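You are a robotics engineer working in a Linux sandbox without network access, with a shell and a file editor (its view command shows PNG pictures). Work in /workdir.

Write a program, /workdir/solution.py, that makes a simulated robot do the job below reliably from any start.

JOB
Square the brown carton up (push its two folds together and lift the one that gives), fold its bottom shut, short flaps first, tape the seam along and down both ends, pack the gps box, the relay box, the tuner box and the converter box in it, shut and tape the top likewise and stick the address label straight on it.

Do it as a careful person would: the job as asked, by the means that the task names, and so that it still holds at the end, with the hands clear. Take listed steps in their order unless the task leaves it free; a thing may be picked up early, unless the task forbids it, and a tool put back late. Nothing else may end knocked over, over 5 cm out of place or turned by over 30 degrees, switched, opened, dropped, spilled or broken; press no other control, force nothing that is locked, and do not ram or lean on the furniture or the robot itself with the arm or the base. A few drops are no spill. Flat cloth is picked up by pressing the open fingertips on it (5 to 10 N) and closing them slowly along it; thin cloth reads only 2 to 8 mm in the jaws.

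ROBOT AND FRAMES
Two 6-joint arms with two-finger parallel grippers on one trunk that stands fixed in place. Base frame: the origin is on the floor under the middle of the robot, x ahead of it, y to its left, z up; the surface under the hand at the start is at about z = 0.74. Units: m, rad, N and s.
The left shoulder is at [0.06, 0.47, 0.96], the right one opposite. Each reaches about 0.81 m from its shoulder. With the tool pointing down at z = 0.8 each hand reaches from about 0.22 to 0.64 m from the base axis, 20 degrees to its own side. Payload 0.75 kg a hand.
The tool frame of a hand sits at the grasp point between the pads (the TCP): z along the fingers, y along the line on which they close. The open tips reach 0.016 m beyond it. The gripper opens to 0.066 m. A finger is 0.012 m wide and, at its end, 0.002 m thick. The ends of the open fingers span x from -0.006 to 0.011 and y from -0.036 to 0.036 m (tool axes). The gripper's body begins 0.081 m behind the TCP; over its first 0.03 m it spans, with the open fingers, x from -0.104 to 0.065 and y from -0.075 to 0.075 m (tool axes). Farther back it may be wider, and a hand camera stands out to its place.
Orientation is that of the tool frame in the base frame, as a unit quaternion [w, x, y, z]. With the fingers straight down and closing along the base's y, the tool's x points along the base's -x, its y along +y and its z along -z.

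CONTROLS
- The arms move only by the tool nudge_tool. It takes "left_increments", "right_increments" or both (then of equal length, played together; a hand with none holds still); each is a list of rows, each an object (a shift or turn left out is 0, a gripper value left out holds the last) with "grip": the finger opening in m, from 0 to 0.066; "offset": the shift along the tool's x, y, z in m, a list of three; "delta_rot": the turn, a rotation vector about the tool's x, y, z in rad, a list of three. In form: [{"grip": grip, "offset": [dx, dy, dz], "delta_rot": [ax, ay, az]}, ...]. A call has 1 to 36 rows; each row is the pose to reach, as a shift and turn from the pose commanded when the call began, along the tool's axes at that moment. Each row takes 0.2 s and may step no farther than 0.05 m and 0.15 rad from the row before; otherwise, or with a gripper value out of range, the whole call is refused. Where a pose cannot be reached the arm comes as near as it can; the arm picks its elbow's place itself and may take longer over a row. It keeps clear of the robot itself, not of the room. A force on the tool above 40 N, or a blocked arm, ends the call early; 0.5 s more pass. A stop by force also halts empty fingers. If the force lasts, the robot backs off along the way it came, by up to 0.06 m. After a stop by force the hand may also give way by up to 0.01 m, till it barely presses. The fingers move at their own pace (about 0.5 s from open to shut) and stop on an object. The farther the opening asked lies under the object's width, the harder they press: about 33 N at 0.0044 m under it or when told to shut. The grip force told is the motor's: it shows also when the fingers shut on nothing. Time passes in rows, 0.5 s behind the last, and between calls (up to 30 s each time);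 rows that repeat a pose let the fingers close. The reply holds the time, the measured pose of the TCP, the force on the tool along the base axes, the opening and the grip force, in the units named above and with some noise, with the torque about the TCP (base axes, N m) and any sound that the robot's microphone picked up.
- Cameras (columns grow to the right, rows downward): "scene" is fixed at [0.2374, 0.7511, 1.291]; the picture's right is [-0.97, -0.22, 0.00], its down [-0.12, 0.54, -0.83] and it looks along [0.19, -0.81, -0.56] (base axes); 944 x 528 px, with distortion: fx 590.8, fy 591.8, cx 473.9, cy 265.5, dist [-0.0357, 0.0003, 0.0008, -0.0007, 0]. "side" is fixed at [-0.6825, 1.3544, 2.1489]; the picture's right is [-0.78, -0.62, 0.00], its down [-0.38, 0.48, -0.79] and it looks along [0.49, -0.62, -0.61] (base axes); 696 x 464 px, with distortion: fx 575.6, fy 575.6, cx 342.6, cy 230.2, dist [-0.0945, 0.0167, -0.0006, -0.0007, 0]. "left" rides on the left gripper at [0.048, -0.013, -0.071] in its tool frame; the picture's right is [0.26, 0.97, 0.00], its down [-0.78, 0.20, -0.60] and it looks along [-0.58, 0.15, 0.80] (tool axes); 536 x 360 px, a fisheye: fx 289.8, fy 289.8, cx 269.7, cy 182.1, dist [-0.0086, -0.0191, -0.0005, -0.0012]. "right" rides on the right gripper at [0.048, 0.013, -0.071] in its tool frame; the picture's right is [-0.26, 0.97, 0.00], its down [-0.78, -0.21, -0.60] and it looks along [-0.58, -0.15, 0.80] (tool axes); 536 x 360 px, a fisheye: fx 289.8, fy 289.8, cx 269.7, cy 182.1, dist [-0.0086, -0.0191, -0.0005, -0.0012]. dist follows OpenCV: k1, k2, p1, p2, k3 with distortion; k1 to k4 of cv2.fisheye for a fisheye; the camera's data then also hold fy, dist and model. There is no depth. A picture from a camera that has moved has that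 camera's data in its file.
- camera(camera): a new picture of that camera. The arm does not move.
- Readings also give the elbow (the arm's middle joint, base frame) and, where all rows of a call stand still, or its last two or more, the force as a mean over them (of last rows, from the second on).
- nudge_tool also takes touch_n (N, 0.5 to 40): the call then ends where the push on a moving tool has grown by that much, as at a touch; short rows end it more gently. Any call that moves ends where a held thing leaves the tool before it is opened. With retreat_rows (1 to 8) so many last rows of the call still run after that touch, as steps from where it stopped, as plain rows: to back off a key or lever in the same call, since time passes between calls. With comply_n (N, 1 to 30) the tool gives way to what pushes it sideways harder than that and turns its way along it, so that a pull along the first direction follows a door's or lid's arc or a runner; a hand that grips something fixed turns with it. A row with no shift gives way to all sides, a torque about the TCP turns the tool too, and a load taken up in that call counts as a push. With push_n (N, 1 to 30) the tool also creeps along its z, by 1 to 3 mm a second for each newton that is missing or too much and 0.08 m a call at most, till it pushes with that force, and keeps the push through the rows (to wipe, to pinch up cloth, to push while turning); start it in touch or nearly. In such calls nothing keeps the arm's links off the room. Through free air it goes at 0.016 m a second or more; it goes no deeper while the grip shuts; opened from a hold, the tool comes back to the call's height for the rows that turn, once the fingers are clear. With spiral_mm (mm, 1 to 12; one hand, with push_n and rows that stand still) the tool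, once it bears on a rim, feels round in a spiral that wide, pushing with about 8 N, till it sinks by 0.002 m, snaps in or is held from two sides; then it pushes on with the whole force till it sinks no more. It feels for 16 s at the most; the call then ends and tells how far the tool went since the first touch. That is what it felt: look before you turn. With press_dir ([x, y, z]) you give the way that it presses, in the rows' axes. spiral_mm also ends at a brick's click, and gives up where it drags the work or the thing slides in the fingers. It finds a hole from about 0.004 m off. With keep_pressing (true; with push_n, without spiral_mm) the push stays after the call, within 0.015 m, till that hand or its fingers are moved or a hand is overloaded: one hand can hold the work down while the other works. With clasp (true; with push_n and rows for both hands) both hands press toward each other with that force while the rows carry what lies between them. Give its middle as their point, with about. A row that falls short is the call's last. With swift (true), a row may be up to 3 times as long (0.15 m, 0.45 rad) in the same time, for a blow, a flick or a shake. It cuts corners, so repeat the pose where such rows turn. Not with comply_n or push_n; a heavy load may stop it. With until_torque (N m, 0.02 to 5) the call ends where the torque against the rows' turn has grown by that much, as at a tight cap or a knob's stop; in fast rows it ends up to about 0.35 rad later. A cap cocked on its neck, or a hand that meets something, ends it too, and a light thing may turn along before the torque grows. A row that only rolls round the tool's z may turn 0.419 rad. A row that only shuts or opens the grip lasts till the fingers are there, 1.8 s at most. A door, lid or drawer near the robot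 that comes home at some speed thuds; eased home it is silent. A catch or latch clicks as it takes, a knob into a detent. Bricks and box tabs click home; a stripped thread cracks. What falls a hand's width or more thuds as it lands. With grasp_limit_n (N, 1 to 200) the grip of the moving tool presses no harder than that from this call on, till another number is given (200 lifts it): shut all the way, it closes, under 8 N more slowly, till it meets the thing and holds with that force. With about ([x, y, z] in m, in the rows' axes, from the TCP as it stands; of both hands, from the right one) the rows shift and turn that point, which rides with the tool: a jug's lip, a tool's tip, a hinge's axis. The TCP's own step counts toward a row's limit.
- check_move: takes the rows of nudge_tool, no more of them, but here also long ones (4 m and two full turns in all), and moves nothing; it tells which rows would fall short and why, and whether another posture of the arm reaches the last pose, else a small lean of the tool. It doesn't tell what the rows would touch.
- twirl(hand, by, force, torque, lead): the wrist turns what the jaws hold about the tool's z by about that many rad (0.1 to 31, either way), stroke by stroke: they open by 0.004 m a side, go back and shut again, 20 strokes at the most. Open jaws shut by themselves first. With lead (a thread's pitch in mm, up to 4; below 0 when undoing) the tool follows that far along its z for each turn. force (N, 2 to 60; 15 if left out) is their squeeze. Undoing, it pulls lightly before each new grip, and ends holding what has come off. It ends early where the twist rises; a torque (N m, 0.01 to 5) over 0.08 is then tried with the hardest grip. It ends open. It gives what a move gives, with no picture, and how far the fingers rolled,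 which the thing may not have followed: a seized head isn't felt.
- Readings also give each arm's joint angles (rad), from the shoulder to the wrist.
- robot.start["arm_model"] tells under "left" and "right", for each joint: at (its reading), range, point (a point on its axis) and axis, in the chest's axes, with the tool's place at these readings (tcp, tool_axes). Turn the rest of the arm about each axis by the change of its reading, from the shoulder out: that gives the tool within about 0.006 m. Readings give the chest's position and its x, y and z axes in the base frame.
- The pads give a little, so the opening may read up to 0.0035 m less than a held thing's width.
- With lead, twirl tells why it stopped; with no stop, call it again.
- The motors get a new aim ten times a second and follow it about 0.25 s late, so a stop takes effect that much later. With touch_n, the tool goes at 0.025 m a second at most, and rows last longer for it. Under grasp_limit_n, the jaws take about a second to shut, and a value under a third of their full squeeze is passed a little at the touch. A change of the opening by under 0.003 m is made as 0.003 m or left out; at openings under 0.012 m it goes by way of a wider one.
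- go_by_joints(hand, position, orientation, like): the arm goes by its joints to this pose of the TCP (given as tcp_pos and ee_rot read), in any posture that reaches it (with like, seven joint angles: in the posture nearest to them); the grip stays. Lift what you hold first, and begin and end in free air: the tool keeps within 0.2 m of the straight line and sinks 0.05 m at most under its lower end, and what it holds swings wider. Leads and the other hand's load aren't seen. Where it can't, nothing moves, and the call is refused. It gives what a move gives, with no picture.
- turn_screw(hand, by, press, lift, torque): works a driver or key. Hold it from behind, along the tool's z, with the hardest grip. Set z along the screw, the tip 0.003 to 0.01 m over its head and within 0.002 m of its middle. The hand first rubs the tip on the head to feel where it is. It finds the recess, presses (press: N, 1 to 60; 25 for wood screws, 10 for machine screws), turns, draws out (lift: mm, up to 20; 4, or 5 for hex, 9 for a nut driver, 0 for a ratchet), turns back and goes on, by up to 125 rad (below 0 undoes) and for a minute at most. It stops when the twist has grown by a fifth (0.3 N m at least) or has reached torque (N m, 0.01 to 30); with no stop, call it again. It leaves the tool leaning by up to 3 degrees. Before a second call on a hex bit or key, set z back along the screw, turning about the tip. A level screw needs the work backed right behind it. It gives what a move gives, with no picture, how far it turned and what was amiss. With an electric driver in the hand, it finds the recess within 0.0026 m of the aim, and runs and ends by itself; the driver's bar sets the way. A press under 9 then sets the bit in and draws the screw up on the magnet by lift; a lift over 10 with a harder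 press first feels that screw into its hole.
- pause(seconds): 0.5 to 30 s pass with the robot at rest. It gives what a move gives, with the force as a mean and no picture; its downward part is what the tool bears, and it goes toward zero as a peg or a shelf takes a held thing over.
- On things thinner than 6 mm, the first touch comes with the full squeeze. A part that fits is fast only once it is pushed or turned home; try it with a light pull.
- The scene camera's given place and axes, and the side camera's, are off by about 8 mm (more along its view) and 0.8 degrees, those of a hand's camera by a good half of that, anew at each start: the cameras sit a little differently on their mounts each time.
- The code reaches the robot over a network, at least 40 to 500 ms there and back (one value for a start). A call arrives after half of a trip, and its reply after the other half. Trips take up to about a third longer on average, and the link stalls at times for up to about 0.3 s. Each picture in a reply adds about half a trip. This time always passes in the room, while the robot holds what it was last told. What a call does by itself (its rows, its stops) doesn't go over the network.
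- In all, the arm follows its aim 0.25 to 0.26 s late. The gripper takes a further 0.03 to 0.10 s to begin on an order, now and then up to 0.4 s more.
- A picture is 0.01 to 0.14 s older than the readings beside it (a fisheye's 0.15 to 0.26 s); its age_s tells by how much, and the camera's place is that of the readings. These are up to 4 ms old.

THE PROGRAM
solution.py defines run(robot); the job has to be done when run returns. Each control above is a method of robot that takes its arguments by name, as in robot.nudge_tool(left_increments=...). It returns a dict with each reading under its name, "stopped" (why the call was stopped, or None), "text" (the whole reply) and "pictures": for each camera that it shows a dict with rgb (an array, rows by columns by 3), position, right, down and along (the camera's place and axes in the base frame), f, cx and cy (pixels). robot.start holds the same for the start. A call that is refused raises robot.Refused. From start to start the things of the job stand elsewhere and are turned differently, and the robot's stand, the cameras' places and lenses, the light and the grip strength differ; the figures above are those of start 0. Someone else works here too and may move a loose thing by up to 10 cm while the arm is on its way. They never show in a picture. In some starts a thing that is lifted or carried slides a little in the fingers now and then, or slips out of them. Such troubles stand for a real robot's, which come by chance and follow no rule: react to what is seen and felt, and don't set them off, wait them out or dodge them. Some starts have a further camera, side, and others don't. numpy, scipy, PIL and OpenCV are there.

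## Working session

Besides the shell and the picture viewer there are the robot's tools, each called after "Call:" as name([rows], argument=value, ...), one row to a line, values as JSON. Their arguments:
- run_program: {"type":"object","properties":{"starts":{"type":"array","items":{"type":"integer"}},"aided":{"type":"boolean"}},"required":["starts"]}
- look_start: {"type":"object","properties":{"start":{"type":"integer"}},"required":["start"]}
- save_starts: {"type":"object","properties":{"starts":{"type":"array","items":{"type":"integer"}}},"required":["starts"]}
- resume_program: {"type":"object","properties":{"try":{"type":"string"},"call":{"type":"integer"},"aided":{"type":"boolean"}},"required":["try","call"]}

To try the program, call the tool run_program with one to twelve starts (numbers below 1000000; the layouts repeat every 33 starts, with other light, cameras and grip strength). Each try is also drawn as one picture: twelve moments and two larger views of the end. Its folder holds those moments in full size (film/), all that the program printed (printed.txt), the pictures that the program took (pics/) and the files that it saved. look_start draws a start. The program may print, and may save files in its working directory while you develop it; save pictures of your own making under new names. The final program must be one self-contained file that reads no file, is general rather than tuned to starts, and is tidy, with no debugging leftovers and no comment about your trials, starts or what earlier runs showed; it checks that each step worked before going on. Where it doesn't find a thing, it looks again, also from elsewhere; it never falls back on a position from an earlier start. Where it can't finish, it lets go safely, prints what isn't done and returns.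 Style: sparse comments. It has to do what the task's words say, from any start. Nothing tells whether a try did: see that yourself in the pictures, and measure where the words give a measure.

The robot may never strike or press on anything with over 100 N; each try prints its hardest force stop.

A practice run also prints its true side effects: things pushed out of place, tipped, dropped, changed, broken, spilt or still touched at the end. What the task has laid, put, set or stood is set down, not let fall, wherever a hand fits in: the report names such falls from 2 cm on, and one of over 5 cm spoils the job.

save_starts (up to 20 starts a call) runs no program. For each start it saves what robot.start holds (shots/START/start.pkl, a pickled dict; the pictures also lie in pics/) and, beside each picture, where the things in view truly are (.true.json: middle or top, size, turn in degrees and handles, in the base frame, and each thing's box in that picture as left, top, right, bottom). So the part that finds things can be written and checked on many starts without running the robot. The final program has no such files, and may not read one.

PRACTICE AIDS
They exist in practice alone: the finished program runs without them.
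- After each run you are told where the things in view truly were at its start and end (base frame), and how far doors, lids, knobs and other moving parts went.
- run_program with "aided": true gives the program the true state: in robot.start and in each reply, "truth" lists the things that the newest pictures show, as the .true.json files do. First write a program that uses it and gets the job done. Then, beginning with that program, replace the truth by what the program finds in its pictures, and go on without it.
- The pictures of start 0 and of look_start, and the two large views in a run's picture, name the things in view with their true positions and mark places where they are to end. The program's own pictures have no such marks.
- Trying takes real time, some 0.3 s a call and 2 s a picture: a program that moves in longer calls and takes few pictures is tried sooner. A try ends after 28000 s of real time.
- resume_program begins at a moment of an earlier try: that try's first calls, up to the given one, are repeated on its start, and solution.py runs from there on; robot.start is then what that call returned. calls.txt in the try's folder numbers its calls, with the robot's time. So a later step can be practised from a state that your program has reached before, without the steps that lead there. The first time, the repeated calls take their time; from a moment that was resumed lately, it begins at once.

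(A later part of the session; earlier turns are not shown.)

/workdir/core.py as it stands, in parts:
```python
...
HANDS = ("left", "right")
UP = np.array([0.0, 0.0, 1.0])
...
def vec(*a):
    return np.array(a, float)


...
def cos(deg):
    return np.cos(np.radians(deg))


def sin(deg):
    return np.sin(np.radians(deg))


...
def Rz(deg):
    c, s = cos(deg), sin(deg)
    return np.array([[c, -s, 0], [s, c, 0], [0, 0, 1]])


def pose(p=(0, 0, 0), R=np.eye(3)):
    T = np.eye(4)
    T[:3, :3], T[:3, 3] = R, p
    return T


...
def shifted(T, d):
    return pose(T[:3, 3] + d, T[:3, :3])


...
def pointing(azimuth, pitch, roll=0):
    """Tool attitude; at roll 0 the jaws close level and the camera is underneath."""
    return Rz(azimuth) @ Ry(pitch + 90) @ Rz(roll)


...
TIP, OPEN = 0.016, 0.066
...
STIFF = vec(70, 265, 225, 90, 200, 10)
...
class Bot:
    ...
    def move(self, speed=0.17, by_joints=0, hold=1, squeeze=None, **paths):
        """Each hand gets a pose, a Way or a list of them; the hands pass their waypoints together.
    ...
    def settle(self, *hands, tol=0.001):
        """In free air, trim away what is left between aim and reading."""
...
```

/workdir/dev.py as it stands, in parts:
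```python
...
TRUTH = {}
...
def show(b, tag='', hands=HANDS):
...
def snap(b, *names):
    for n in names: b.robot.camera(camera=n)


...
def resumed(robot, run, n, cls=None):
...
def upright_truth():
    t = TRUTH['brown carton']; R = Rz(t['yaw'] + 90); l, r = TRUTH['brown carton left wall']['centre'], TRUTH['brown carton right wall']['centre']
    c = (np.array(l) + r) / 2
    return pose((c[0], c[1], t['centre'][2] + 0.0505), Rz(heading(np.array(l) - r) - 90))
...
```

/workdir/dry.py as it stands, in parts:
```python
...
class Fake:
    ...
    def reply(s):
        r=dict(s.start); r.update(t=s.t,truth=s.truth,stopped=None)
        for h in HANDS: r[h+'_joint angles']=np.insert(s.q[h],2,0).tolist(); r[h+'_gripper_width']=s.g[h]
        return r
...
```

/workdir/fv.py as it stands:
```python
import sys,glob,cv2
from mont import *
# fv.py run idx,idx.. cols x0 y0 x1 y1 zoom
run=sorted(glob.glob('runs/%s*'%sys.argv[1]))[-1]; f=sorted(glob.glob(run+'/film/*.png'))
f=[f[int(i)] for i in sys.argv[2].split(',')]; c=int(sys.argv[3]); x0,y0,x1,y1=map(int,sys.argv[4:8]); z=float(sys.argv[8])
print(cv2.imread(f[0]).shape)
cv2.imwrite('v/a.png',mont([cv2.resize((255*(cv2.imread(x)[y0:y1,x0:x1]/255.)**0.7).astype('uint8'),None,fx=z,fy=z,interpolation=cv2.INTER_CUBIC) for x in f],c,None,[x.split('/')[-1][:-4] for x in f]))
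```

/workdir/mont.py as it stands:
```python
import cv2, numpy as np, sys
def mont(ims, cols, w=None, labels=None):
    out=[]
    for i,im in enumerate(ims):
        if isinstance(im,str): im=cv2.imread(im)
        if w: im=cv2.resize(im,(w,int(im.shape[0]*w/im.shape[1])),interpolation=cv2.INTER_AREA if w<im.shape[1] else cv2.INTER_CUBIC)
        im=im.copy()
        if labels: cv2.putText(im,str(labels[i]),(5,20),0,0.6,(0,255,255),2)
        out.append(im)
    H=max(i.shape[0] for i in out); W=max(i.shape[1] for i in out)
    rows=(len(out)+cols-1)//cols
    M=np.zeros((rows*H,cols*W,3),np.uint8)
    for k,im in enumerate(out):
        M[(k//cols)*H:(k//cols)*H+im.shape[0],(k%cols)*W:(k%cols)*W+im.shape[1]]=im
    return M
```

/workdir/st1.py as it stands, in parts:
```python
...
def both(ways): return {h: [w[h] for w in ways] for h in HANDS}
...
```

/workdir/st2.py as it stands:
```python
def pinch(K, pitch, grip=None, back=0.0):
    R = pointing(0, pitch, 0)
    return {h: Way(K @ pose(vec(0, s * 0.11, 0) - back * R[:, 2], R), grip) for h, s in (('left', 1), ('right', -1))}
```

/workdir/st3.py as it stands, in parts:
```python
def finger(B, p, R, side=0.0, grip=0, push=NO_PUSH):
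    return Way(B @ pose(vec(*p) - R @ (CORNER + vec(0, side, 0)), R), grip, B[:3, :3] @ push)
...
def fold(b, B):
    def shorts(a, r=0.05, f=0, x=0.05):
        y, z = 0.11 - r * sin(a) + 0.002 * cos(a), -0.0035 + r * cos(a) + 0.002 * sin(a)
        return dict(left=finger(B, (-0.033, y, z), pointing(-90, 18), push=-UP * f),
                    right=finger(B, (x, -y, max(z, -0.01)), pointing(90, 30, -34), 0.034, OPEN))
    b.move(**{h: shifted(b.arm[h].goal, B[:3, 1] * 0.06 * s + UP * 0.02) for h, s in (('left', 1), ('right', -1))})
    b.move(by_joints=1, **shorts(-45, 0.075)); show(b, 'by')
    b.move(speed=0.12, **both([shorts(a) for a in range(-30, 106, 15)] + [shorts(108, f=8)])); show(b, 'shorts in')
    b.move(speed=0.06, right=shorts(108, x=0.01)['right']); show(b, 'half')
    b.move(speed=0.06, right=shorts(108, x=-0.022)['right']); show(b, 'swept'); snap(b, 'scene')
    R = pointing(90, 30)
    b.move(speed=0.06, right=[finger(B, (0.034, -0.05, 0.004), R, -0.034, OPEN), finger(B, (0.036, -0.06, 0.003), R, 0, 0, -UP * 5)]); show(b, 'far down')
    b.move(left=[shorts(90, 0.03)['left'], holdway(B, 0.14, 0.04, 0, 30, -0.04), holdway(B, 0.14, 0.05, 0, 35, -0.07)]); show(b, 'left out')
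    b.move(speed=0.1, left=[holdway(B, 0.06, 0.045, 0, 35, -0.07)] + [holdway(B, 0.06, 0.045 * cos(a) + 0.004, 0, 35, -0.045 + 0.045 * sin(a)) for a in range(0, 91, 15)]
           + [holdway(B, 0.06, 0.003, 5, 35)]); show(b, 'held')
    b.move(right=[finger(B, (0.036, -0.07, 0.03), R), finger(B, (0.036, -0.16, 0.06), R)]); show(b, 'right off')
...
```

Call:
resume_program(try="047_start34", call=44, aided=true)

```text
start 34: the program ran to its end; ended at 132 s after 23 calls; force stops 0; side effects: pc gun is still touched; picture: runs/050_start34/film.png
truly, at the start (base frame, m): brown carton middle [0.462, 0.041, 0.742], turned -86.0 degrees; gps box middle [0.508, 0.296, 0.76], turned 106.0 degrees; brown carton inside top [0.418, 0.038, 0.818], turned -86.0 degrees; relay box middle [0.475, 0.381, 0.757], turned 106.0 degrees; tuner box middle [0.39, 0.26, 0.756], turned 106.0 degrees; converter box middle [0.358, 0.347, 0.762], turned 106.0 degrees; address label middle [0.334, -0.519, 0.815], turned -104.0 degrees; brown carton back bottom flap middle [0.385, -0.115, 0.751], turned to 0.0 degrees (shut 90.0, open 0.0); brown carton front bottom flap middle [0.373, 0.034, 0.742], turned to 0.0 degrees (shut 90.0, open 0.0); brown carton left bottom flap middle [0.375, 0.07, 0.748], turned to 0.0 degrees (shut 90.0, open 0.0); brown carton right bottom flap middle [0.392, -0.15, 0.744], turned to -0.0 degrees (shut 90.0, open 0.0); black order tray middle [0.43, 0.321, 0.747], turned 106.0 degrees; brown carton back wall middle [0.474, -0.108, 0.751], turned to 178.0 degrees (shut 90.0, open 0.0); brown carton left wall middle [0.459, 0.076, 0.748], turned to 2.0 degrees (shut 90.0, open 0.0); brown carton left top flap middle [0.544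, 0.083, 0.748], turned to 0.0 degrees (shut 90.0, open 0.0); brown carton back top flap middle [0.562, -0.101, 0.751], turned to 0.0 degrees (shut 90.0, open 0.0)
truly, at the end (base frame, m): brown carton middle [0.292, -0.139, 0.866], turned -85.0 degrees; gps box middle [0.508, 0.296, 0.76], turned 106.0 degrees; relay box middle [0.475, 0.381, 0.757], turned 106.0 degrees; tuner box middle [0.39, 0.26, 0.756], turned 106.0 degrees; converter box middle [0.358, 0.347, 0.762], turned 106.0 degrees; address label middle [0.334, -0.519, 0.815], turned -104.0 degrees; red tape gun middle [0.519, -0.396, 0.989], turned -166.0 degrees; brown carton left wall middle [0.36, -0.025, 0.866], turned to 86.7 degrees (shut 90.0, open 0.0); brown carton left bottom flap middle [0.361, -0.057, 0.935], turned to 55.7 degrees (shut 90.0, open 0.0); brown carton left top flap middle [0.36, -0.025, 0.782], turned to 0.0 degrees (shut 90.0, open 0.0); brown carton back bottom flap middle [0.446, -0.135, 0.955], turned to -0.2 degrees (shut 90.0, open 0.0); brown carton back wall middle [0.446, -0.135, 0.866], turned to 93.3 degrees (shut 90.0, open 0.0); brown carton front bottom flap middle [0.291, -0.139, 0.955], turned to -0.9 degrees (shut 90.0, open 0.0); brown carton back top flap middle [0.445, -0.135, 0.778], turned to 1.0 degrees (shut 90.0, open 0.0); brown carton right bottom flap middle [0.377, -0.218, 0.936], turned to 52.6 degrees (shut 90.0, open 0.0); brown carton front top flap middle [0.293, -0.139, 0.778], turned to 1.3 degrees (shut 90.0, open 0.0)
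truly, parts that move: brown carton back bottom flap turns from 90 (shut) to 0 (open) degrees: 0 at the start, -3.7 to 14.5 on the way, -0.2 at the end; brown carton front bottom flap turns from 90 (shut) to 0 (open) degrees: 0 at the start, -0.9 to 0.6 on the way, -0.9 at the end; brown carton left bottom flap turns from 90 (shut) to 0 (open) degrees: 0 at the start, 0 to 96 on the way, 55.7 at the end; brown carton right bottom flap turns from 90 (shut) to 0 (open) degrees: -0 at the start, -0 to 93.8 on the way, 52.6 at the end; brown carton back wall turns from 90 (shut) to 0 (open) degrees: 178 at the start, 87.3 to 178 on the way, 93.3 at the end; brown carton left wall turns from 90 (shut) to 0 (open) degrees: 2 at the start, 2 to 92.7 on the way, 86.7 at the end; brown carton left top flap turns from 90 (shut) to 0 (open) degrees: 0 at the start, 0 to 0 on the way, 0 at the end; brown carton back top flap turns from 90 (shut) to 0 (open) degrees: 0 at the start, 0 to 2.7 on the way, 1 at the end
by [46 t90] l0,0,-1 F4,-2,0 r1,0,2 F-4,-1,0 | lw=90 rw=90 [0.334, -0.04, 0.866] y-80.0 t90
shorts in [47 t94] l0,4,-11 F1,-2,18 r-14,12,-10 F4,-2,8 | kbf=5 lbf=96 lw=89 rbf=88 rw=89 [0.344, -0.076, 0.866] y-58.0 t90
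half [48 t95] l6,8,-11 F-3,-2,19 r-24,19,-6 F12,0,4 | kbf=11 lbf=96 lw=92 rbf=94 rw=92 [0.328, -0.082, 0.866] y-63.0 t90
swept [49 t97] l8,8,-11 F-2,-2,19 r-20,15,-5 F11,-1,4 | kbf=14 lbf=96 lw=92 rbf=94 rw=92 [0.308, -0.078, 0.866] y-70.0 t90
far down [51 t100] l1,4,-12 F3,-5,17 r-1,0,-5 F-6,-6,12 | ktf=2 lbf=96 lw=92 rbf=75 rw=92 [0.296, -0.067, 0.866] y-78.0 t90
left out [52 t102] l-1,0,-1 F4,-2,-1 r-2,1,-5 F-3,-2,11 | ktf=3 lbf=56 lw=92 rbf=75 rw=92 [0.297, -0.067, 0.867] y-78.0 t90
held [53 t106] l8,7,-10 F-6,3,15 r-5,1,-4 F1,1,10 | kbf=-2 lbf=75 lw=93 rbf=73 rw=93 [0.301, -0.056, 0.866] y-83.0 t90
right off [54 t108] l1,-3,9 F0,-1,2 r0,0,7 F4,2,-3 | kbf=-4 lbf=56 lw=92 rbf=73 rw=92 [0.319, -0.167, 0.896] y-79.0 t86
jumped [57 t116] l2,-4,11 F0,0,0 r-2,0,-2 F-3,-1,0 | lbf=56 lw=88 rbf=53 rw=88 [0.294, -0.153, 0.866] y-85.0 t90
over gun [60 t120] l2,-4,11 F0,1,1 r0,0,0 F1,0,1 | lbf=56 lw=88 rbf=53 rw=88 [0.294, -0.152, 0.866] y-86.0 t90
at gun [61 t121] l2,-4,12 F-1,0,1 r1,-1,1 F-1,-1,2 | lbf=56 lw=87 rw=87 [0.294, -0.142, 0.866] y-86.0 t90
gripped [62 t123] l2,-4,12 F0,1,1 r0,0,1 F0,-2,5 | lbf=56 lw=87 rtf=2 rw=87 [0.293, -0.14, 0.866] y-86.0 t90
   roller [ 569. -366.  770.] el -14 off [ 0. -1.  8.] [-5. -1. -1.] w21.9 [-0.34, 0.12, -0.09]
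   roller [ 567. -365.  762.] el 44 off [2. 0. 1.] [-5.  1. -0.] w21.9 [-0.21, 0.1, 0.0]
   roller [ 574. -367.  754.] el 53 off [2. 4. 6.] [-3. -1.  1.] w21.6 [-0.16, -0.36, 0.08]
gun up [65 t131] l2,-4,13 F0,1,0 r1,-3,10 F0,0,-7 | lbf=56 lw=87 rbf=53 [0.292, -0.139, 0.866] y-85.0 t90
   roller [ 478. -361.  850.] el 92 off [2. 1. 5.] [-2. -2.  0.] w21.6 [0.15, -0.01, 0.06]
```

```bash
cd /workdir; ls runs/050_start34/film | tr '\n' ' '; python3 fv.py 050 1,2,3,4 2 230 70 480 300 2.6
```

```text
00_80s.png 01_90s.png 02_95s.png 03_97s.png 04_102s.png 05_108s.png 06_108s.png 07_116s.png 08_123s.png 09_131s.png 10_132s.png 11_132s.png (400, 640, 3)
```

View /workdir/v/a.png

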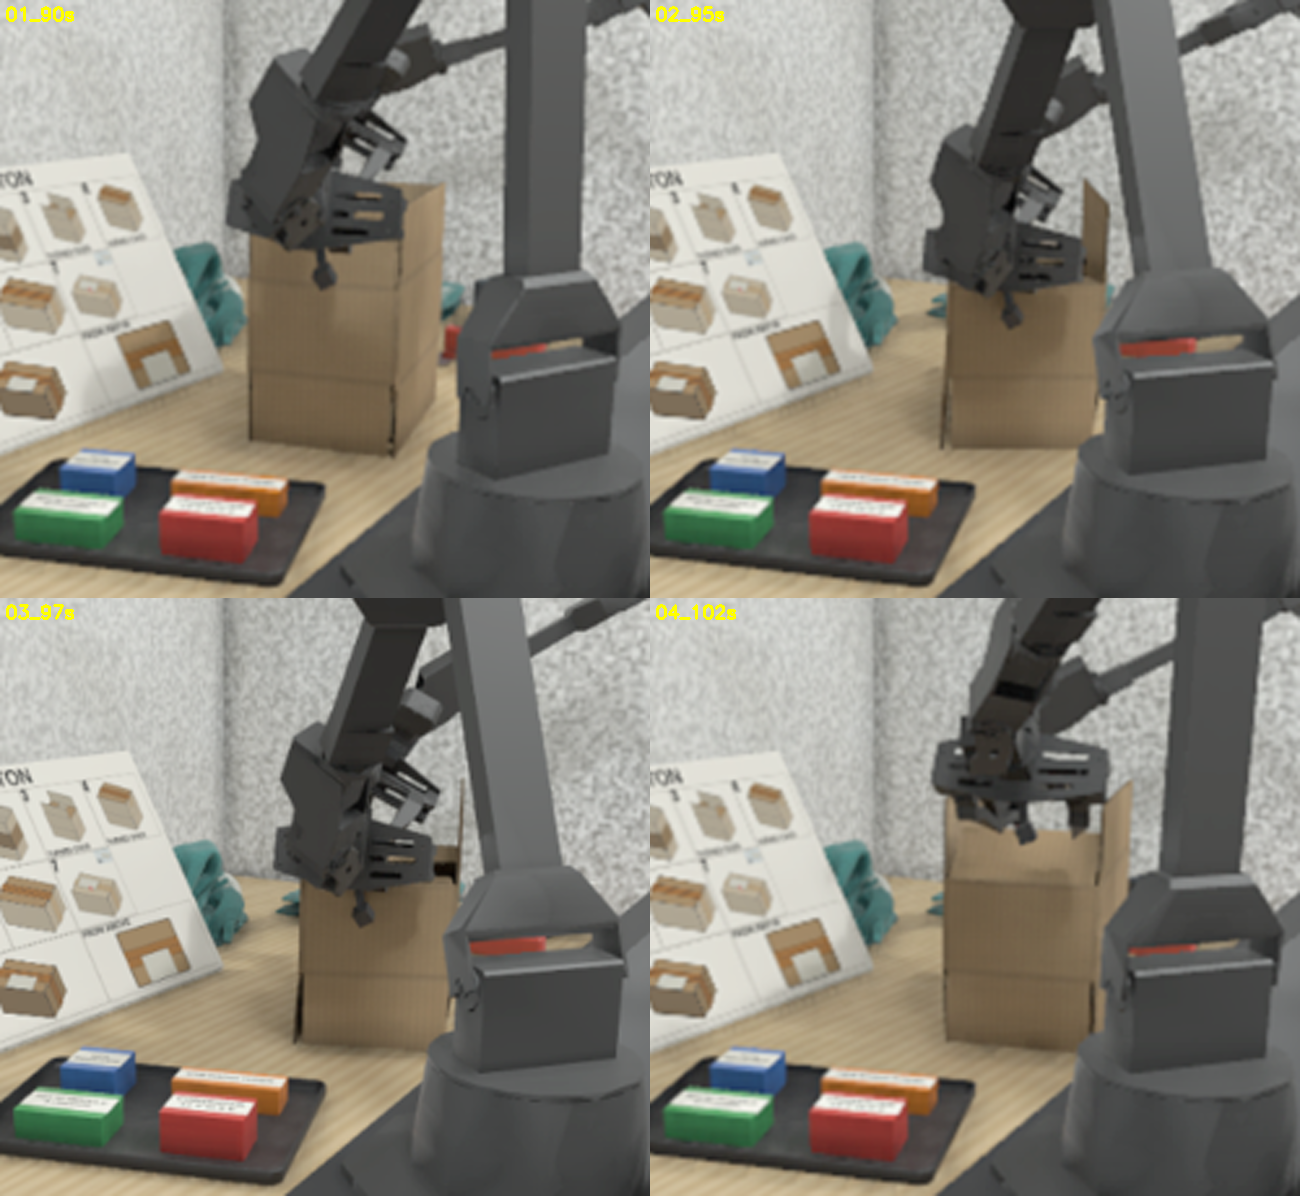

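```bash
cd /workdir
python3 - <<'EOF'
s=open('st3.py').read()
a=s.index("    def shorts(a"); e=s.index("    R = pointing(90, 30)")
s=s[:a]+'''    def shorts(a, r=0.047, f=0, pitch=48):
        y, z = 0.11 - r * sin(a) + 0.002 * cos(a), -0.0035 + r * cos(a) + 0.002 * sin(a)
        return {h: finger(B, (-0.03, s * y, z), pointing(-90 * s, pitch), push=-UP * f) for h, s in (('left', 1), ('right', -1))}
    def comb(x, z): return finger(B, (x, -0.06, z), pointing(90, 30, -34), 0.034, OPEN)
    b.move(**{h: shifted(b.arm[h].goal, B[:3, 1] * 0.06 * s + UP * 0.02) for h, s in (('left', 1), ('right', -1))})
    b.move(by_joints=1, **shorts(-35, 0.075)); show(b, 'by')
    b.move(speed=0.12, **both([shorts(a) for a in range(-15, 121, 15)])); show(b, 'shorts in')
    b.move(speed=0.12, left=[shorts(105, pitch=28)['left'], shorts(105, pitch=28, f=8)['left']], right=[shorts(70)['right'], shorts(20, 0.1)['right']]); show(b, 'anchored')
    b.move(right=comb(0.05, 0.085)); show(b, 'above')
    b.move(speed=0.08, right=comb(0.05, -0.008)); show(b, 'comb')
    b.move(speed=0.06, right=comb(0.01, -0.008)); show(b, 'half')
    b.move(speed=0.06, right=comb(-0.022, -0.008)); show(b, 'swept'); snap(b, 'scene')
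'''+s[e:]
open('st3.py','w').write(s)
EOF
cat > e7.py <<'EOF'
@safe
def run(robot):
    b = resumed(robot, '047', 44)
    B = upright_truth(); fold(b, B); snap(b, 'scene')
EOF
./mk st1.py st2.py st3.py e7.py; python3 dry.py 047 44 | cut -c1-100 | grep -v "lw=\|roller"
```

```text
(no output)
```

Call:
resume_program(try="047_start34", call=44, aided=true)

```text
start 34: the program ran to its end; ended at 113 s after 14 calls; force stops 0; side effects: pc carton back bottom is still touched; pc carton right bottom is still touched; picture: runs/051_start34/film.png
truly, at the start (base frame, m): brown carton middle [0.462, 0.041, 0.742], turned -86.0 degrees; gps box middle [0.508, 0.296, 0.76], turned 106.0 degrees; brown carton inside top [0.418, 0.038, 0.818], turned -86.0 degrees; relay box middle [0.475, 0.381, 0.757], turned 106.0 degrees; tuner box middle [0.39, 0.26, 0.756], turned 106.0 degrees; converter box middle [0.358, 0.347, 0.762], turned 106.0 degrees; address label middle [0.334, -0.519, 0.815], turned -104.0 degrees; brown carton back bottom flap middle [0.385, -0.115, 0.751], turned to 0.0 degrees (shut 90.0, open 0.0); brown carton front bottom flap middle [0.373, 0.034, 0.742], turned to 0.0 degrees (shut 90.0, open 0.0); brown carton left bottom flap middle [0.375, 0.07, 0.748], turned to 0.0 degrees (shut 90.0, open 0.0); brown carton right bottom flap middle [0.392, -0.15, 0.744], turned to -0.0 degrees (shut 90.0, open 0.0); black order tray middle [0.43, 0.321, 0.747], turned 106.0 degrees; brown carton back wall middle [0.474, -0.108, 0.751], turned to 178.0 degrees (shut 90.0, open 0.0); brown carton left wall middle [0.459, 0.076, 0.748], turned to 2.0 degrees (shut 90.0, open 0.0); brown carton left top flap middle [0.544,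 0.083, 0.748], turned to 0.0 degrees (shut 90.0, open 0.0); brown carton back top flap middle [0.562, -0.101, 0.751], turned to 0.0 degrees (shut 90.0, open 0.0)
truly, at the end (base frame, m): brown carton middle [0.32, -0.177, 0.902], turned -79.0 degrees; gps box middle [0.508, 0.296, 0.76], turned 106.0 degrees; relay box middle [0.475, 0.381, 0.757], turned 106.0 degrees; tuner box middle [0.39, 0.26, 0.756], turned 106.0 degrees; converter box middle [0.358, 0.347, 0.762], turned 106.0 degrees; address label middle [0.334, -0.519, 0.815], turned -104.0 degrees; brown carton back bottom flap middle [0.464, -0.133, 0.998], turned to -3.2 degrees (shut 90.0, open 0.0); brown carton right bottom flap middle [0.402, -0.228, 0.968], turned to 77.8 degrees (shut 90.0, open 0.0); brown carton back wall middle [0.469, -0.142, 0.909], turned to 87.5 degrees (shut 90.0, open 0.0); brown carton left wall middle [0.374, -0.05, 0.894], turned to 92.5 degrees (shut 90.0, open 0.0); brown carton right wall middle [0.415, -0.269, 0.917], turned to 92.5 degrees (shut 90.0, open 0.0); brown carton left bottom flap middle [0.377, -0.078, 0.96], turned to 64.0 degrees (shut 90.0, open 0.0); brown carton left top flap middle [0.38, -0.058, 0.809], turned to 0.0 degrees (shut 90.0, open 0.0); brown carton front bottom flap middle [0.312, -0.169, 0.99], turned to -1.1 degrees (shut 90.0, open 0.0); brown carton back top flap middle [0.475, -0.15, 0.821], turned to 1.4 degrees (shut 90.0, open 0.0); brown carton right top flap middle [0.421, -0.276, 0.833], turned to 0.9 degrees (shut 90.0, open 0.0)
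truly, parts that move: brown carton back bottom flap turns from 90 (shut) to 0 (open) degrees: 0 at the start, -3.2 to 4 on the way, -3.2 at the end; brown carton front bottom flap turns from 90 (shut) to 0 (open) degrees: 0 at the start, -1.1 to 2.5 on the way, -1.1 at the end; brown carton left bottom flap turns from 90 (shut) to 0 (open) degrees: 0 at the start, 0 to 107.7 on the way, 64 at the end; brown carton right bottom flap turns from 90 (shut) to 0 (open) degrees: -0 at the start, -0 to 112.7 on the way, 77.8 at the end; brown carton back wall turns from 90 (shut) to 0 (open) degrees: 178 at the start, 87.5 to 178 on the way, 87.5 at the end; brown carton left wall turns from 90 (shut) to 0 (open) degrees: 2 at the start, 2 to 92.5 on the way, 92.5 at the end; brown carton left top flap turns from 90 (shut) to 0 (open) degrees: 0 at the start, 0 to 0 on the way, 0 at the end; brown carton back top flap turns from 90 (shut) to 0 (open) degrees: 0 at the start, 0 to 4 on the way, 1.4 at the end
by [46 t88] l0,-1,0 F4,-3,1 r0,1,2 F2,0,2 | lw=90 rw=90 [0.334, -0.04, 0.866] y-80.0 t90
shorts in [47 t91] l-9,2,-22 F1,4,21 r1,-3,-3 F0,2,4 | fbf=2 lbf=93 lw=89 rbf=113 rw=89 [0.332, -0.039, 0.866] y-80.0 t90
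anchored [48 t94] l2,0,2 F-1,-2,10 r1,0,4 F0,0,-3 | ftf=2 lbf=108 lw=89 rbf=58 rw=89 [0.333, -0.038, 0.866] y-80.0 t90
above [49 t96] l2,0,2 F1,-2,10 r2,0,3 F-6,-2,-2 | ftf=2 lbf=108 lw=89 rbf=58 rw=89 [0.333, -0.038, 0.867] y-80.0 t90
comb [50 t98] l2,0,2 F1,-1,9 r-1,0,-1 F0,0,4 | ftf=2 lbf=108 lw=88 rbf=97 rw=88 [0.333, -0.038, 0.866] y-79.0 t90
half [51 t99] l5,1,2 F0,-1,9 r-3,3,1 F6,2,1 | ftf=3 lbf=108 lw=92 rbf=98 rw=92 [0.32, -0.038, 0.866] y-85.0 t90
swept [52 t101] l8,3,2 F-1,-2,11 r-11,9,0 F7,1,1 | kbf=4 ftf=5 lbf=107 lw=92 rbf=98 rw=92 [0.302, -0.032, 0.866] y-93.0 t90
far down [54 t104] l11,5,2 F0,-4,8 r-1,-1,-3 F-4,-1,9 | ftf=2 lbf=107 lw=87 rbf=83 rw=87 [0.299, -0.036, 0.866] y-87.0 t90
left out [55 t108] l-1,0,-2 F2,-3,-1 r-1,-1,-3 F-2,-2,8 | ktf=3 lbf=78 lw=88 rbf=83 rw=88 [0.297, -0.047, 0.868] y-83.0 t91
held [56 t111] l11,6,1 F-4,0,9 r-2,0,-2 F-1,0,8 | kbf=-2 ktf=4 lbf=84 lw=92 rbf=77 rw=92 [0.3, -0.06, 0.866] y-83.0 t90
right off [57 t113] l2,-2,9 F1,0,1 r0,2,7 F4,2,-2 | kbf=-3 lbf=64 lw=92 rbf=78 rw=92 [0.32, -0.177, 0.901] y-79.0 t87
```

```bash
cd /workdir; ls runs/051_start34/film runs/051_start34/pics | tr '\n' ' '; python3 - <<'EOF'
import cv2,glob,numpy as np
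f=sorted(glob.glob('runs/051_start34/pics/*scene.png'))[-2]
im=cv2.imread(f); cv2.imwrite('v/a.png',cv2.resize(im[0:330,300:700],None,fx=2.5,fy=2.5))
EOF
```

```text
runs/051_start34/film: 00_80s.png 01_88s.png 02_88s.png 03_94s.png 04_99s.png 05_99s.png 06_101s.png 07_101s.png 08_108s.png 09_113s.png 10_113s.png 11_113s.png  runs/051_start34/pics: 073_scene.json 073_scene.png 079_scene.json 079_scene.png 
```

View /workdir/v/a.png

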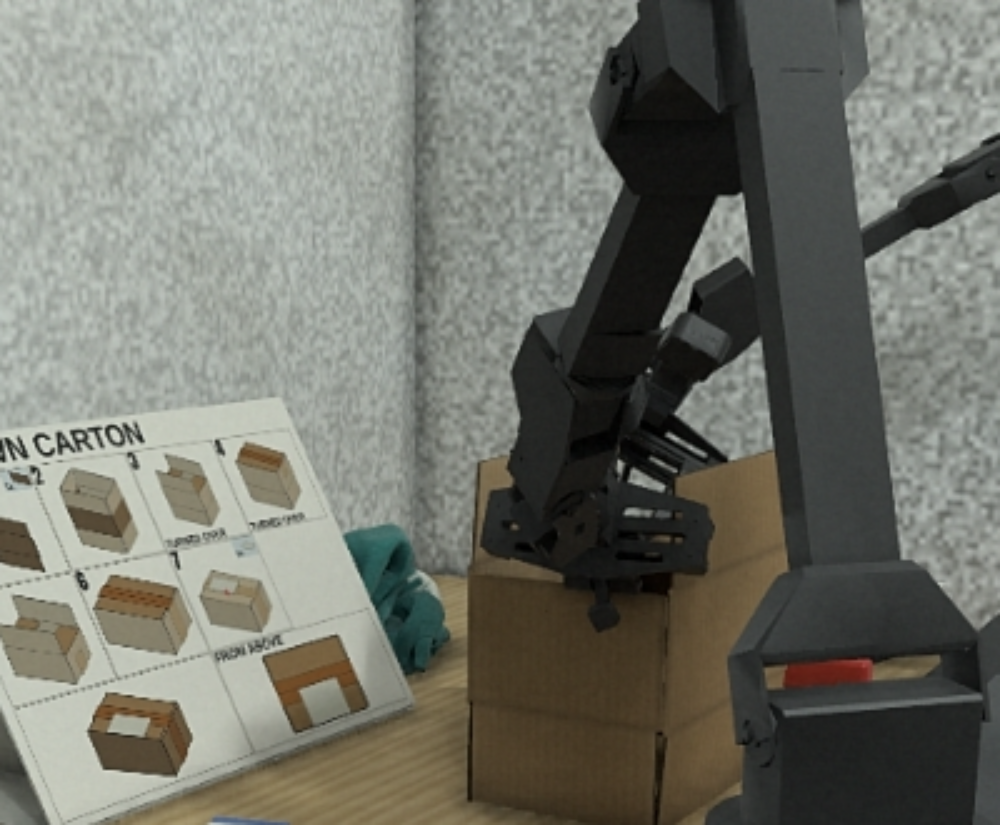

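```bash
cd /workdir; cat > e7.py <<'EOF'
@safe
def run(robot):
    b = resumed(robot, '051', 50)
    B = pose((0.41, -0.027, 0.9165), Rz(10))
    def comb(x, z): return finger(B, (x, -0.06, z), pointing(90, 30, -34), 0.034, OPEN)
    snap(b, 'right', 'left')
    for x in (0.04, 0.03, 0.02, 0.01):
        b.move(speed=0.06, right=comb(x, -0.008)); show(b, 'x%.2f' % x)
    snap(b, 'right', 'left')
EOF
./mk st1.py st2.py st3.py e7.py
```

```text
(no output)
```

Call:
resume_program(try="051_start34", call=50, aided=true)

```text
start 34: the program ran to its end; ended at 102 s after 8 calls; force stops 0; side effects: pc carton left bottom is still touched; pc carton back bottom is still touched; pc carton right bottom is still touched; picture: runs/052_start34/film.png
truly, at the start (base frame, m): brown carton middle [0.462, 0.041, 0.742], turned -86.0 degrees; gps box middle [0.508, 0.296, 0.76], turned 106.0 degrees; brown carton inside top [0.418, 0.038, 0.818], turned -86.0 degrees; relay box middle [0.475, 0.381, 0.757], turned 106.0 degrees; tuner box middle [0.39, 0.26, 0.756], turned 106.0 degrees; converter box middle [0.358, 0.347, 0.762], turned 106.0 degrees; address label middle [0.334, -0.519, 0.815], turned -104.0 degrees; brown carton back bottom flap middle [0.385, -0.115, 0.751], turned to 0.0 degrees (shut 90.0, open 0.0); brown carton front bottom flap middle [0.373, 0.034, 0.742], turned to 0.0 degrees (shut 90.0, open 0.0); brown carton left bottom flap middle [0.375, 0.07, 0.748], turned to 0.0 degrees (shut 90.0, open 0.0); brown carton right bottom flap middle [0.392, -0.15, 0.744], turned to -0.0 degrees (shut 90.0, open 0.0); black order tray middle [0.43, 0.321, 0.747], turned 106.0 degrees; brown carton back wall middle [0.474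, -0.108, 0.751], turned to 178.0 degrees (shut 90.0, open 0.0); brown carton left wall middle [0.459, 0.076, 0.748], turned to 2.0 degrees (shut 90.0, open 0.0); brown carton left top flap middle [0.544, 0.083, 0.748], turned to 0.0 degrees (shut 90.0, open 0.0); brown carton back top flap middle [0.562, -0.101, 0.751], turned to 0.0 degrees (shut 90.0, open 0.0)
truly, at the end (base frame, m): brown carton middle [0.32, -0.039, 0.866], turned -85.0 degrees; gps box middle [0.508, 0.296, 0.76], turned 106.0 degrees; brown carton inside top [0.397, -0.032, 0.911], turned -85.0 degrees; relay box middle [0.475, 0.381, 0.757], turned 106.0 degrees; tuner box middle [0.39, 0.26, 0.756], turned 106.0 degrees; converter box middle [0.358, 0.347, 0.762], turned 106.0 degrees; address label middle [0.334, -0.519, 0.815], turned -104.0 degrees; brown carton left bottom flap middle [0.391, 0.046, 0.902], turned to 107.6 degrees (shut 90.0, open 0.0); brown carton right bottom flap middle [0.401, -0.103, 0.908], turned to 98.4 degrees (shut 90.0, open 0.0); brown carton back bottom flap middle [0.471, -0.019, 0.955], turned to 1.8 degrees (shut 90.0, open 0.0); brown carton left wall middle [0.386, 0.083, 0.866], turned to 92.5 degrees (shut 90.0, open 0.0); brown carton front bottom flap middle [0.321, -0.039, 0.955], turned to 0.8 degrees (shut 90.0, open 0.0); brown carton back wall middle [0.472, -0.019, 0.866], turned to 87.5 degrees (shut 90.0, open 0.0); brown carton right wall middle [0.406, -0.14, 0.866], turned to 92.5 degrees (shut 90.0, open 0.0); brown carton left top flap middle [0.387, 0.082, 0.781], turned to 0.0 degrees (shut 90.0, open 0.0); brown carton front top flap middle [0.323, -0.039, 0.778], turned to 3.7 degrees (shut 90.0, open 0.0)
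truly, parts that move: brown carton back bottom flap turns from 90 (shut) to 0 (open) degrees: 0 at the start, 0 to 1.8 on the way, 1.8 at the end; brown carton front bottom flap turns from 90 (shut) to 0 (open) degrees: 0 at the start, 0 to 2.5 on the way, 0.8 at the end; brown carton left bottom flap turns from 90 (shut) to 0 (open) degrees: 0 at the start, 0 to 107.7 on the way, 107.6 at the end; brown carton right bottom flap turns from 90 (shut) to 0 (open) degrees: -0 at the start, -0 to 112.7 on the way, 98.4 at the end; brown carton back wall turns from 90 (shut) to 0 (open) degrees: 178 at the start, 87.5 to 178 on the way, 87.5 at the end; brown carton left wall turns from 90 (shut) to 0 (open) degrees: 2 at the start, 2 to 92.5 on the way, 92.5 at the end; brown carton left top flap turns from 90 (shut) to 0 (open) degrees: 0 at the start, 0 to 0 on the way, 0 at the end; brown carton back top flap turns from 90 (shut) to 0 (open) degrees: 0 at the start, 0 to 0 on the way, 0 at the end
x0.04 [53 t99] l2,0,2 F-1,0,11 r-2,0,2 F6,3,2 | ftf=2 lbf=108 lw=90 rbf=98 rw=90 [0.329, -0.039, 0.866] y-81.0 t90
x0.03 [54 t100] l3,0,2 F0,0,10 r-1,0,2 F7,3,1 | ftf=2 lbf=108 lw=92 rbf=99 rw=92 [0.325, -0.039, 0.866] y-83.0 t90
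x0.02 [55 t101] l3,0,2 F0,-1,11 r-3,1,1 F7,3,2 | ftf=3 lbf=108 lw=92 rbf=98 rw=92 [0.324, -0.039, 0.866] y-84.0 t90
x0.01 [56 t102] l5,1,2 F1,-2,9 r-5,3,1 F7,2,1 | kbf=2 ftf=4 lbf=108 lw=92 rbf=98 rw=92 [0.32, -0.039, 0.866] y-85.0 t90
```

```bash
cd /workdir; cat > lp.py <<'EOF'
# last N pictures of the newest (or given) run -> v/a.png :  lp.py N cols zoom [filter] [run]
import cv2,glob,sys,numpy as np
n,c,z=int(sys.argv[1]),int(sys.argv[2]),float(sys.argv[3]); fl=sys.argv[4] if len(sys.argv)>4 else ''
r=sorted(glob.glob('runs/%s*'%(sys.argv[5] if len(sys.argv)>5 else '')))[-1]
fs=[f for f in sorted(glob.glob(r+'/pics/*.png')) if fl in f.split('/')[-1]][-n:]; print(r,[f.split('/')[-1] for f in fs])
ims=[cv2.resize(cv2.imread(f),(int(536*z),int(360*z)),interpolation=cv2.INTER_AREA if z<1 else cv2.INTER_CUBIC) for f in fs]
while len(ims)%c: ims.append(ims[0]*0)
cv2.imwrite('v/a.png',np.vstack([np.hstack(ims[i:i+c]) for i in range(0,len(ims),c)]))
EOF
python3 lp.py 4 2 1.2
```

```text
runs/052_start34 ['071_right.png', '072_left.png', '078_right.png', '079_left.png']
```

View /workdir/v/a.png

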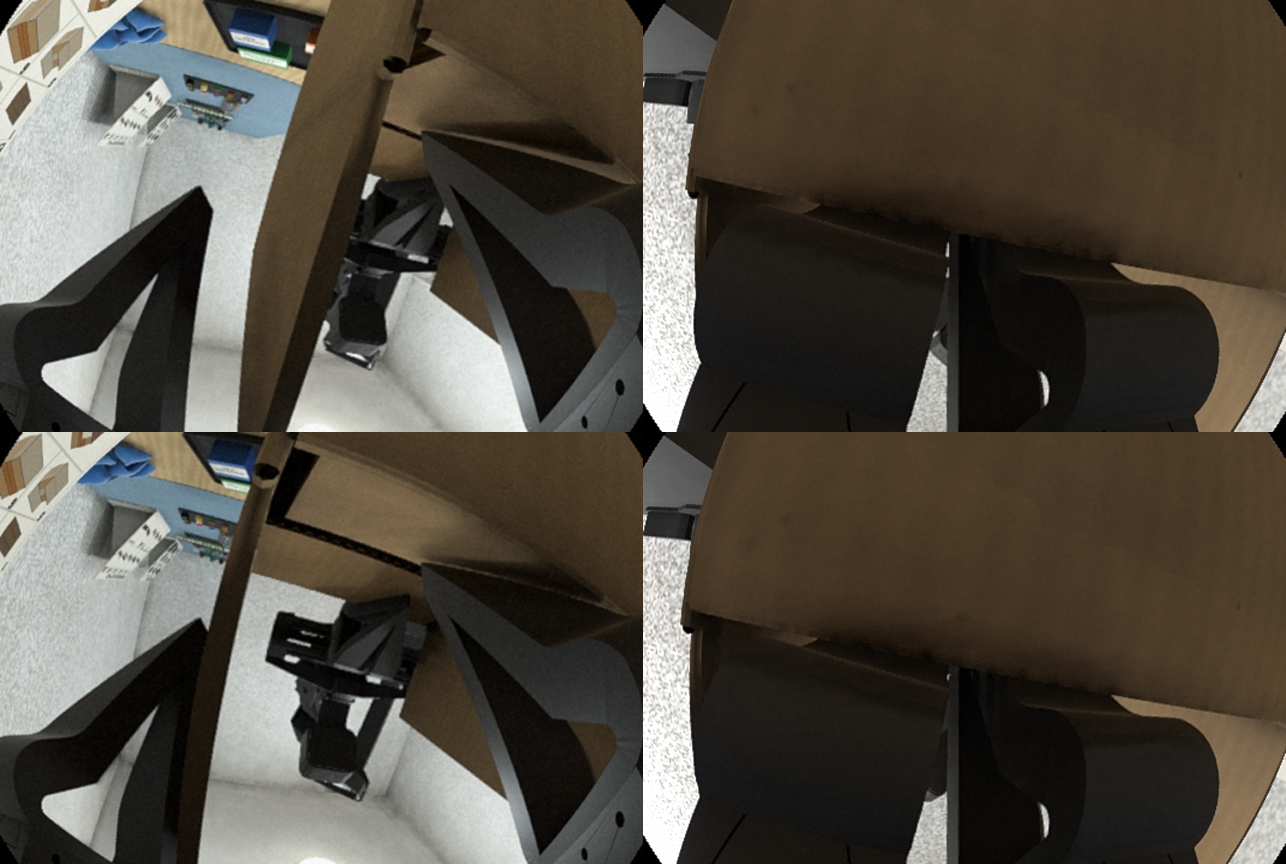

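```bash
cd /workdir; cat > e7.py <<'EOF'
@safe
def run(robot):
    b = resumed(robot, '047', 44)
    B = upright_truth()
    def shorts(a, r=0.04, f=0, pitch=30):
        y, z = 0.11 - r * sin(a) + 0.002 * cos(a), -0.0035 + r * cos(a) + 0.002 * sin(a)
        return {h: finger(B, (0, s * y, z), pointing(-90 * s, pitch), push=-UP * f) for h, s in (('left', 1), ('right', -1))}
    b.move(**{h: shifted(b.arm[h].goal, B[:3, 1] * 0.06 * s + UP * 0.02) for h, s in (('left', 1), ('right', -1))})
    b.move(by_joints=1, **shorts(-35, 0.075))
    for k in range(2):
        b.move(**shorts(-25)); o = ''
        for a in (-10, 5, 15, 30, 45, 60):
            b.move(speed=0.05, hold=3, **shorts(a))
            f = [np.array(b.reply[[q for q in b.reply if 'mean' in q and h in q and 'force' in q][0]]) @ B[:3, :3] @ vec(0, s * cos(a), sin(a)) for h, s in (('left', 1), ('right', -1))]
            o += ' | %d: %.1f %.1f @%.0f' % (a, *f, TRUTH['brown carton left bottom flap']['now'])
        print(o)
        if k == 0: b.move(**both([shorts(a, pitch=45) for a in (75, 90, 105, 120, 135, 100, 70, 30, 0)]))
EOF
./mk st1.py st2.py st3.py e7.py; grep -h -o "'[^']*mean[^']*'" runs/0[0-3]*/printed.txt | sort | uniq -c | head
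```

```text
      1 'left_mean force'
      1 'right_mean force'
```

```bash
cd /workdir; grep -h "mean force" runs/0[0-3]*/printed.txt | cut -c1-600 | head -2
```

```text
EXTRA {'left_mean force': [-0.11, -0.3, 0.72], 'right_mean force': [-1.59, -1.98, -0.1]}
```

Call:
resume_program(try="047_start34", call=44, aided=true)

```text
start 34: the program ran to its end; ended at 112 s after 17 calls; force stops 0; side effects: pc carton left bottom is still touched; pc carton right bottom is still touched; picture: runs/053_start34/film.png
truly, at the start (base frame, m): brown carton middle [0.462, 0.041, 0.742], turned -86.0 degrees; gps box middle [0.508, 0.296, 0.76], turned 106.0 degrees; brown carton inside top [0.418, 0.038, 0.818], turned -86.0 degrees; relay box middle [0.475, 0.381, 0.757], turned 106.0 degrees; tuner box middle [0.39, 0.26, 0.756], turned 106.0 degrees; converter box middle [0.358, 0.347, 0.762], turned 106.0 degrees; address label middle [0.334, -0.519, 0.815], turned -104.0 degrees; brown carton back bottom flap middle [0.385, -0.115, 0.751], turned to 0.0 degrees (shut 90.0, open 0.0); brown carton front bottom flap middle [0.373, 0.034, 0.742], turned to 0.0 degrees (shut 90.0, open 0.0); brown carton left bottom flap middle [0.375, 0.07, 0.748], turned to 0.0 degrees (shut 90.0, open 0.0); brown carton right bottom flap middle [0.392, -0.15, 0.744], turned to -0.0 degrees (shut 90.0, open 0.0); black order tray middle [0.43, 0.321, 0.747], turned 106.0 degrees; brown carton back wall middle [0.474, -0.108, 0.751], turned to 178.0 degrees (shut 90.0, open 0.0); brown carton left wall middle [0.459, 0.076, 0.748], turned to 2.0 degrees (shut 90.0, open 0.0); brown carton left top flap middle [0.544, 0.083, 0.748], turned to 0.0 degrees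 (shut 90.0, open 0.0); brown carton back top flap middle [0.562, -0.101, 0.751], turned to 0.0 degrees (shut 90.0, open 0.0)
truly, at the end (base frame, m): brown carton middle [0.332, -0.037, 0.866], turned -79.0 degrees; gps box middle [0.508, 0.296, 0.76], turned 106.0 degrees; brown carton inside top [0.408, -0.023, 0.911], turned -79.0 degrees; relay box middle [0.475, 0.381, 0.757], turned 106.0 degrees; tuner box middle [0.39, 0.26, 0.756], turned 106.0 degrees; converter box middle [0.358, 0.347, 0.762], turned 106.0 degrees; address label middle [0.334, -0.519, 0.815], turned -104.0 degrees; brown carton right bottom flap middle [0.424, -0.103, 0.932], turned to 59.7 degrees (shut 90.0, open 0.0); brown carton left bottom flap middle [0.393, 0.051, 0.932], turned to 60.4 degrees (shut 90.0, open 0.0); brown carton left wall middle [0.388, 0.084, 0.866], turned to 87.6 degrees (shut 90.0, open 0.0); brown carton right wall middle [0.429, -0.136, 0.866], turned to 87.6 degrees (shut 90.0, open 0.0); brown carton back bottom flap middle [0.484, -0.015, 0.955], turned to 0.1 degrees (shut 90.0, open 0.0); brown carton front bottom flap middle [0.333, -0.037, 0.955], turned to 0.5 degrees (shut 90.0, open 0.0); brown carton back wall middle [0.484, -0.015, 0.866], turned to 92.4 degrees (shut 90.0, open 0.0); brown carton left top flap middle [0.388, 0.084, 0.782], turned to 0.0 degrees (shut 90.0, open 0.0); brown carton right top flap middle [0.429, -0.136, 0.782], turned to -0.0 degrees (shut 90.0, open 0.0)
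truly, parts that move: brown carton back bottom flap turns from 90 (shut) to 0 (open) degrees: 0 at the start, 0 to 0.1 on the way, 0.1 at the end; brown carton front bottom flap turns from 90 (shut) to 0 (open) degrees: 0 at the start, 0 to 0.6 on the way, 0.5 at the end; brown carton left bottom flap turns from 90 (shut) to 0 (open) degrees: 0 at the start, 0 to 60.4 on the way, 60.4 at the end; brown carton right bottom flap turns from 90 (shut) to 0 (open) degrees: -0 at the start, -0 to 59.7 on the way, 59.7 at the end; brown carton back wall turns from 90 (shut) to 0 (open) degrees: 178 at the start, 90.5 to 178 on the way, 92.4 at the end; brown carton left wall turns from 90 (shut) to 0 (open) degrees: 2 at the start, 2 to 89.5 on the way, 87.6 at the end; brown carton left top flap turns from 90 (shut) to 0 (open) degrees: 0 at the start, 0 to 0 on the way, 0 at the end; brown carton back top flap turns from 90 (shut) to 0 (open) degrees: 0 at the start, 0 to 0 on the way, 0 at the end
 | -10: 3.4 1.4 @1 | 5: 5.6 3.4 @8 | 15: 7.2 4.3 @12 | 30: 7.8 6.6 @23 | 45: 8.4 6.5 @37 | 60: 7.6 7.4 @51
 | -10: 2.6 0.8 @57 | 5: 3.0 0.8 @57 | 15: 2.7 1.1 @57 | 30: 2.6 1.4 @57 | 45: 2.2 1.2 @57 | 60: 2.7 2.3 @60
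```

```bash
cd /workdir
cat > e7.py <<'EOF'
@safe
def run(robot):
    b = resumed(robot, '049', 48)
    B = upright_truth()
    def longs(a, r=0.062, f=0):
        out = {}
        for h, s in (('left', 1), ('right', -1)):
            p = vec(s * (0.075 - r * sin(a) + 0.005 * cos(a)), 0, r * cos(a) + 0.003 * sin(a))
            out[h] = finger(B, p, pointing(-90 * s - 22, 25), push=vec(-s * cos(a), 0, -sin(a)) * f)
        return out
    b.move(**both([longs(0, 0.11), longs(-10, 0.1), longs(-12)])); b.settle(*HANDS); show(b, 'beside')
    for a, f in ((0, 1), (8, 3), (15, 5), (20, 8), (30, 10), (45, 10), (60, 10)):
        b.move(speed=0.05, hold=2, **longs(a, f=f)); show(b, 'a%d' % a)
    snap(b, 'scene')
EOF
./mk st1.py st2.py st3.py e7.py;  python3 dry.py 049 48 | cut -c1-150 | grep -v "lw=\|roller"
```

```text
(no output)
```

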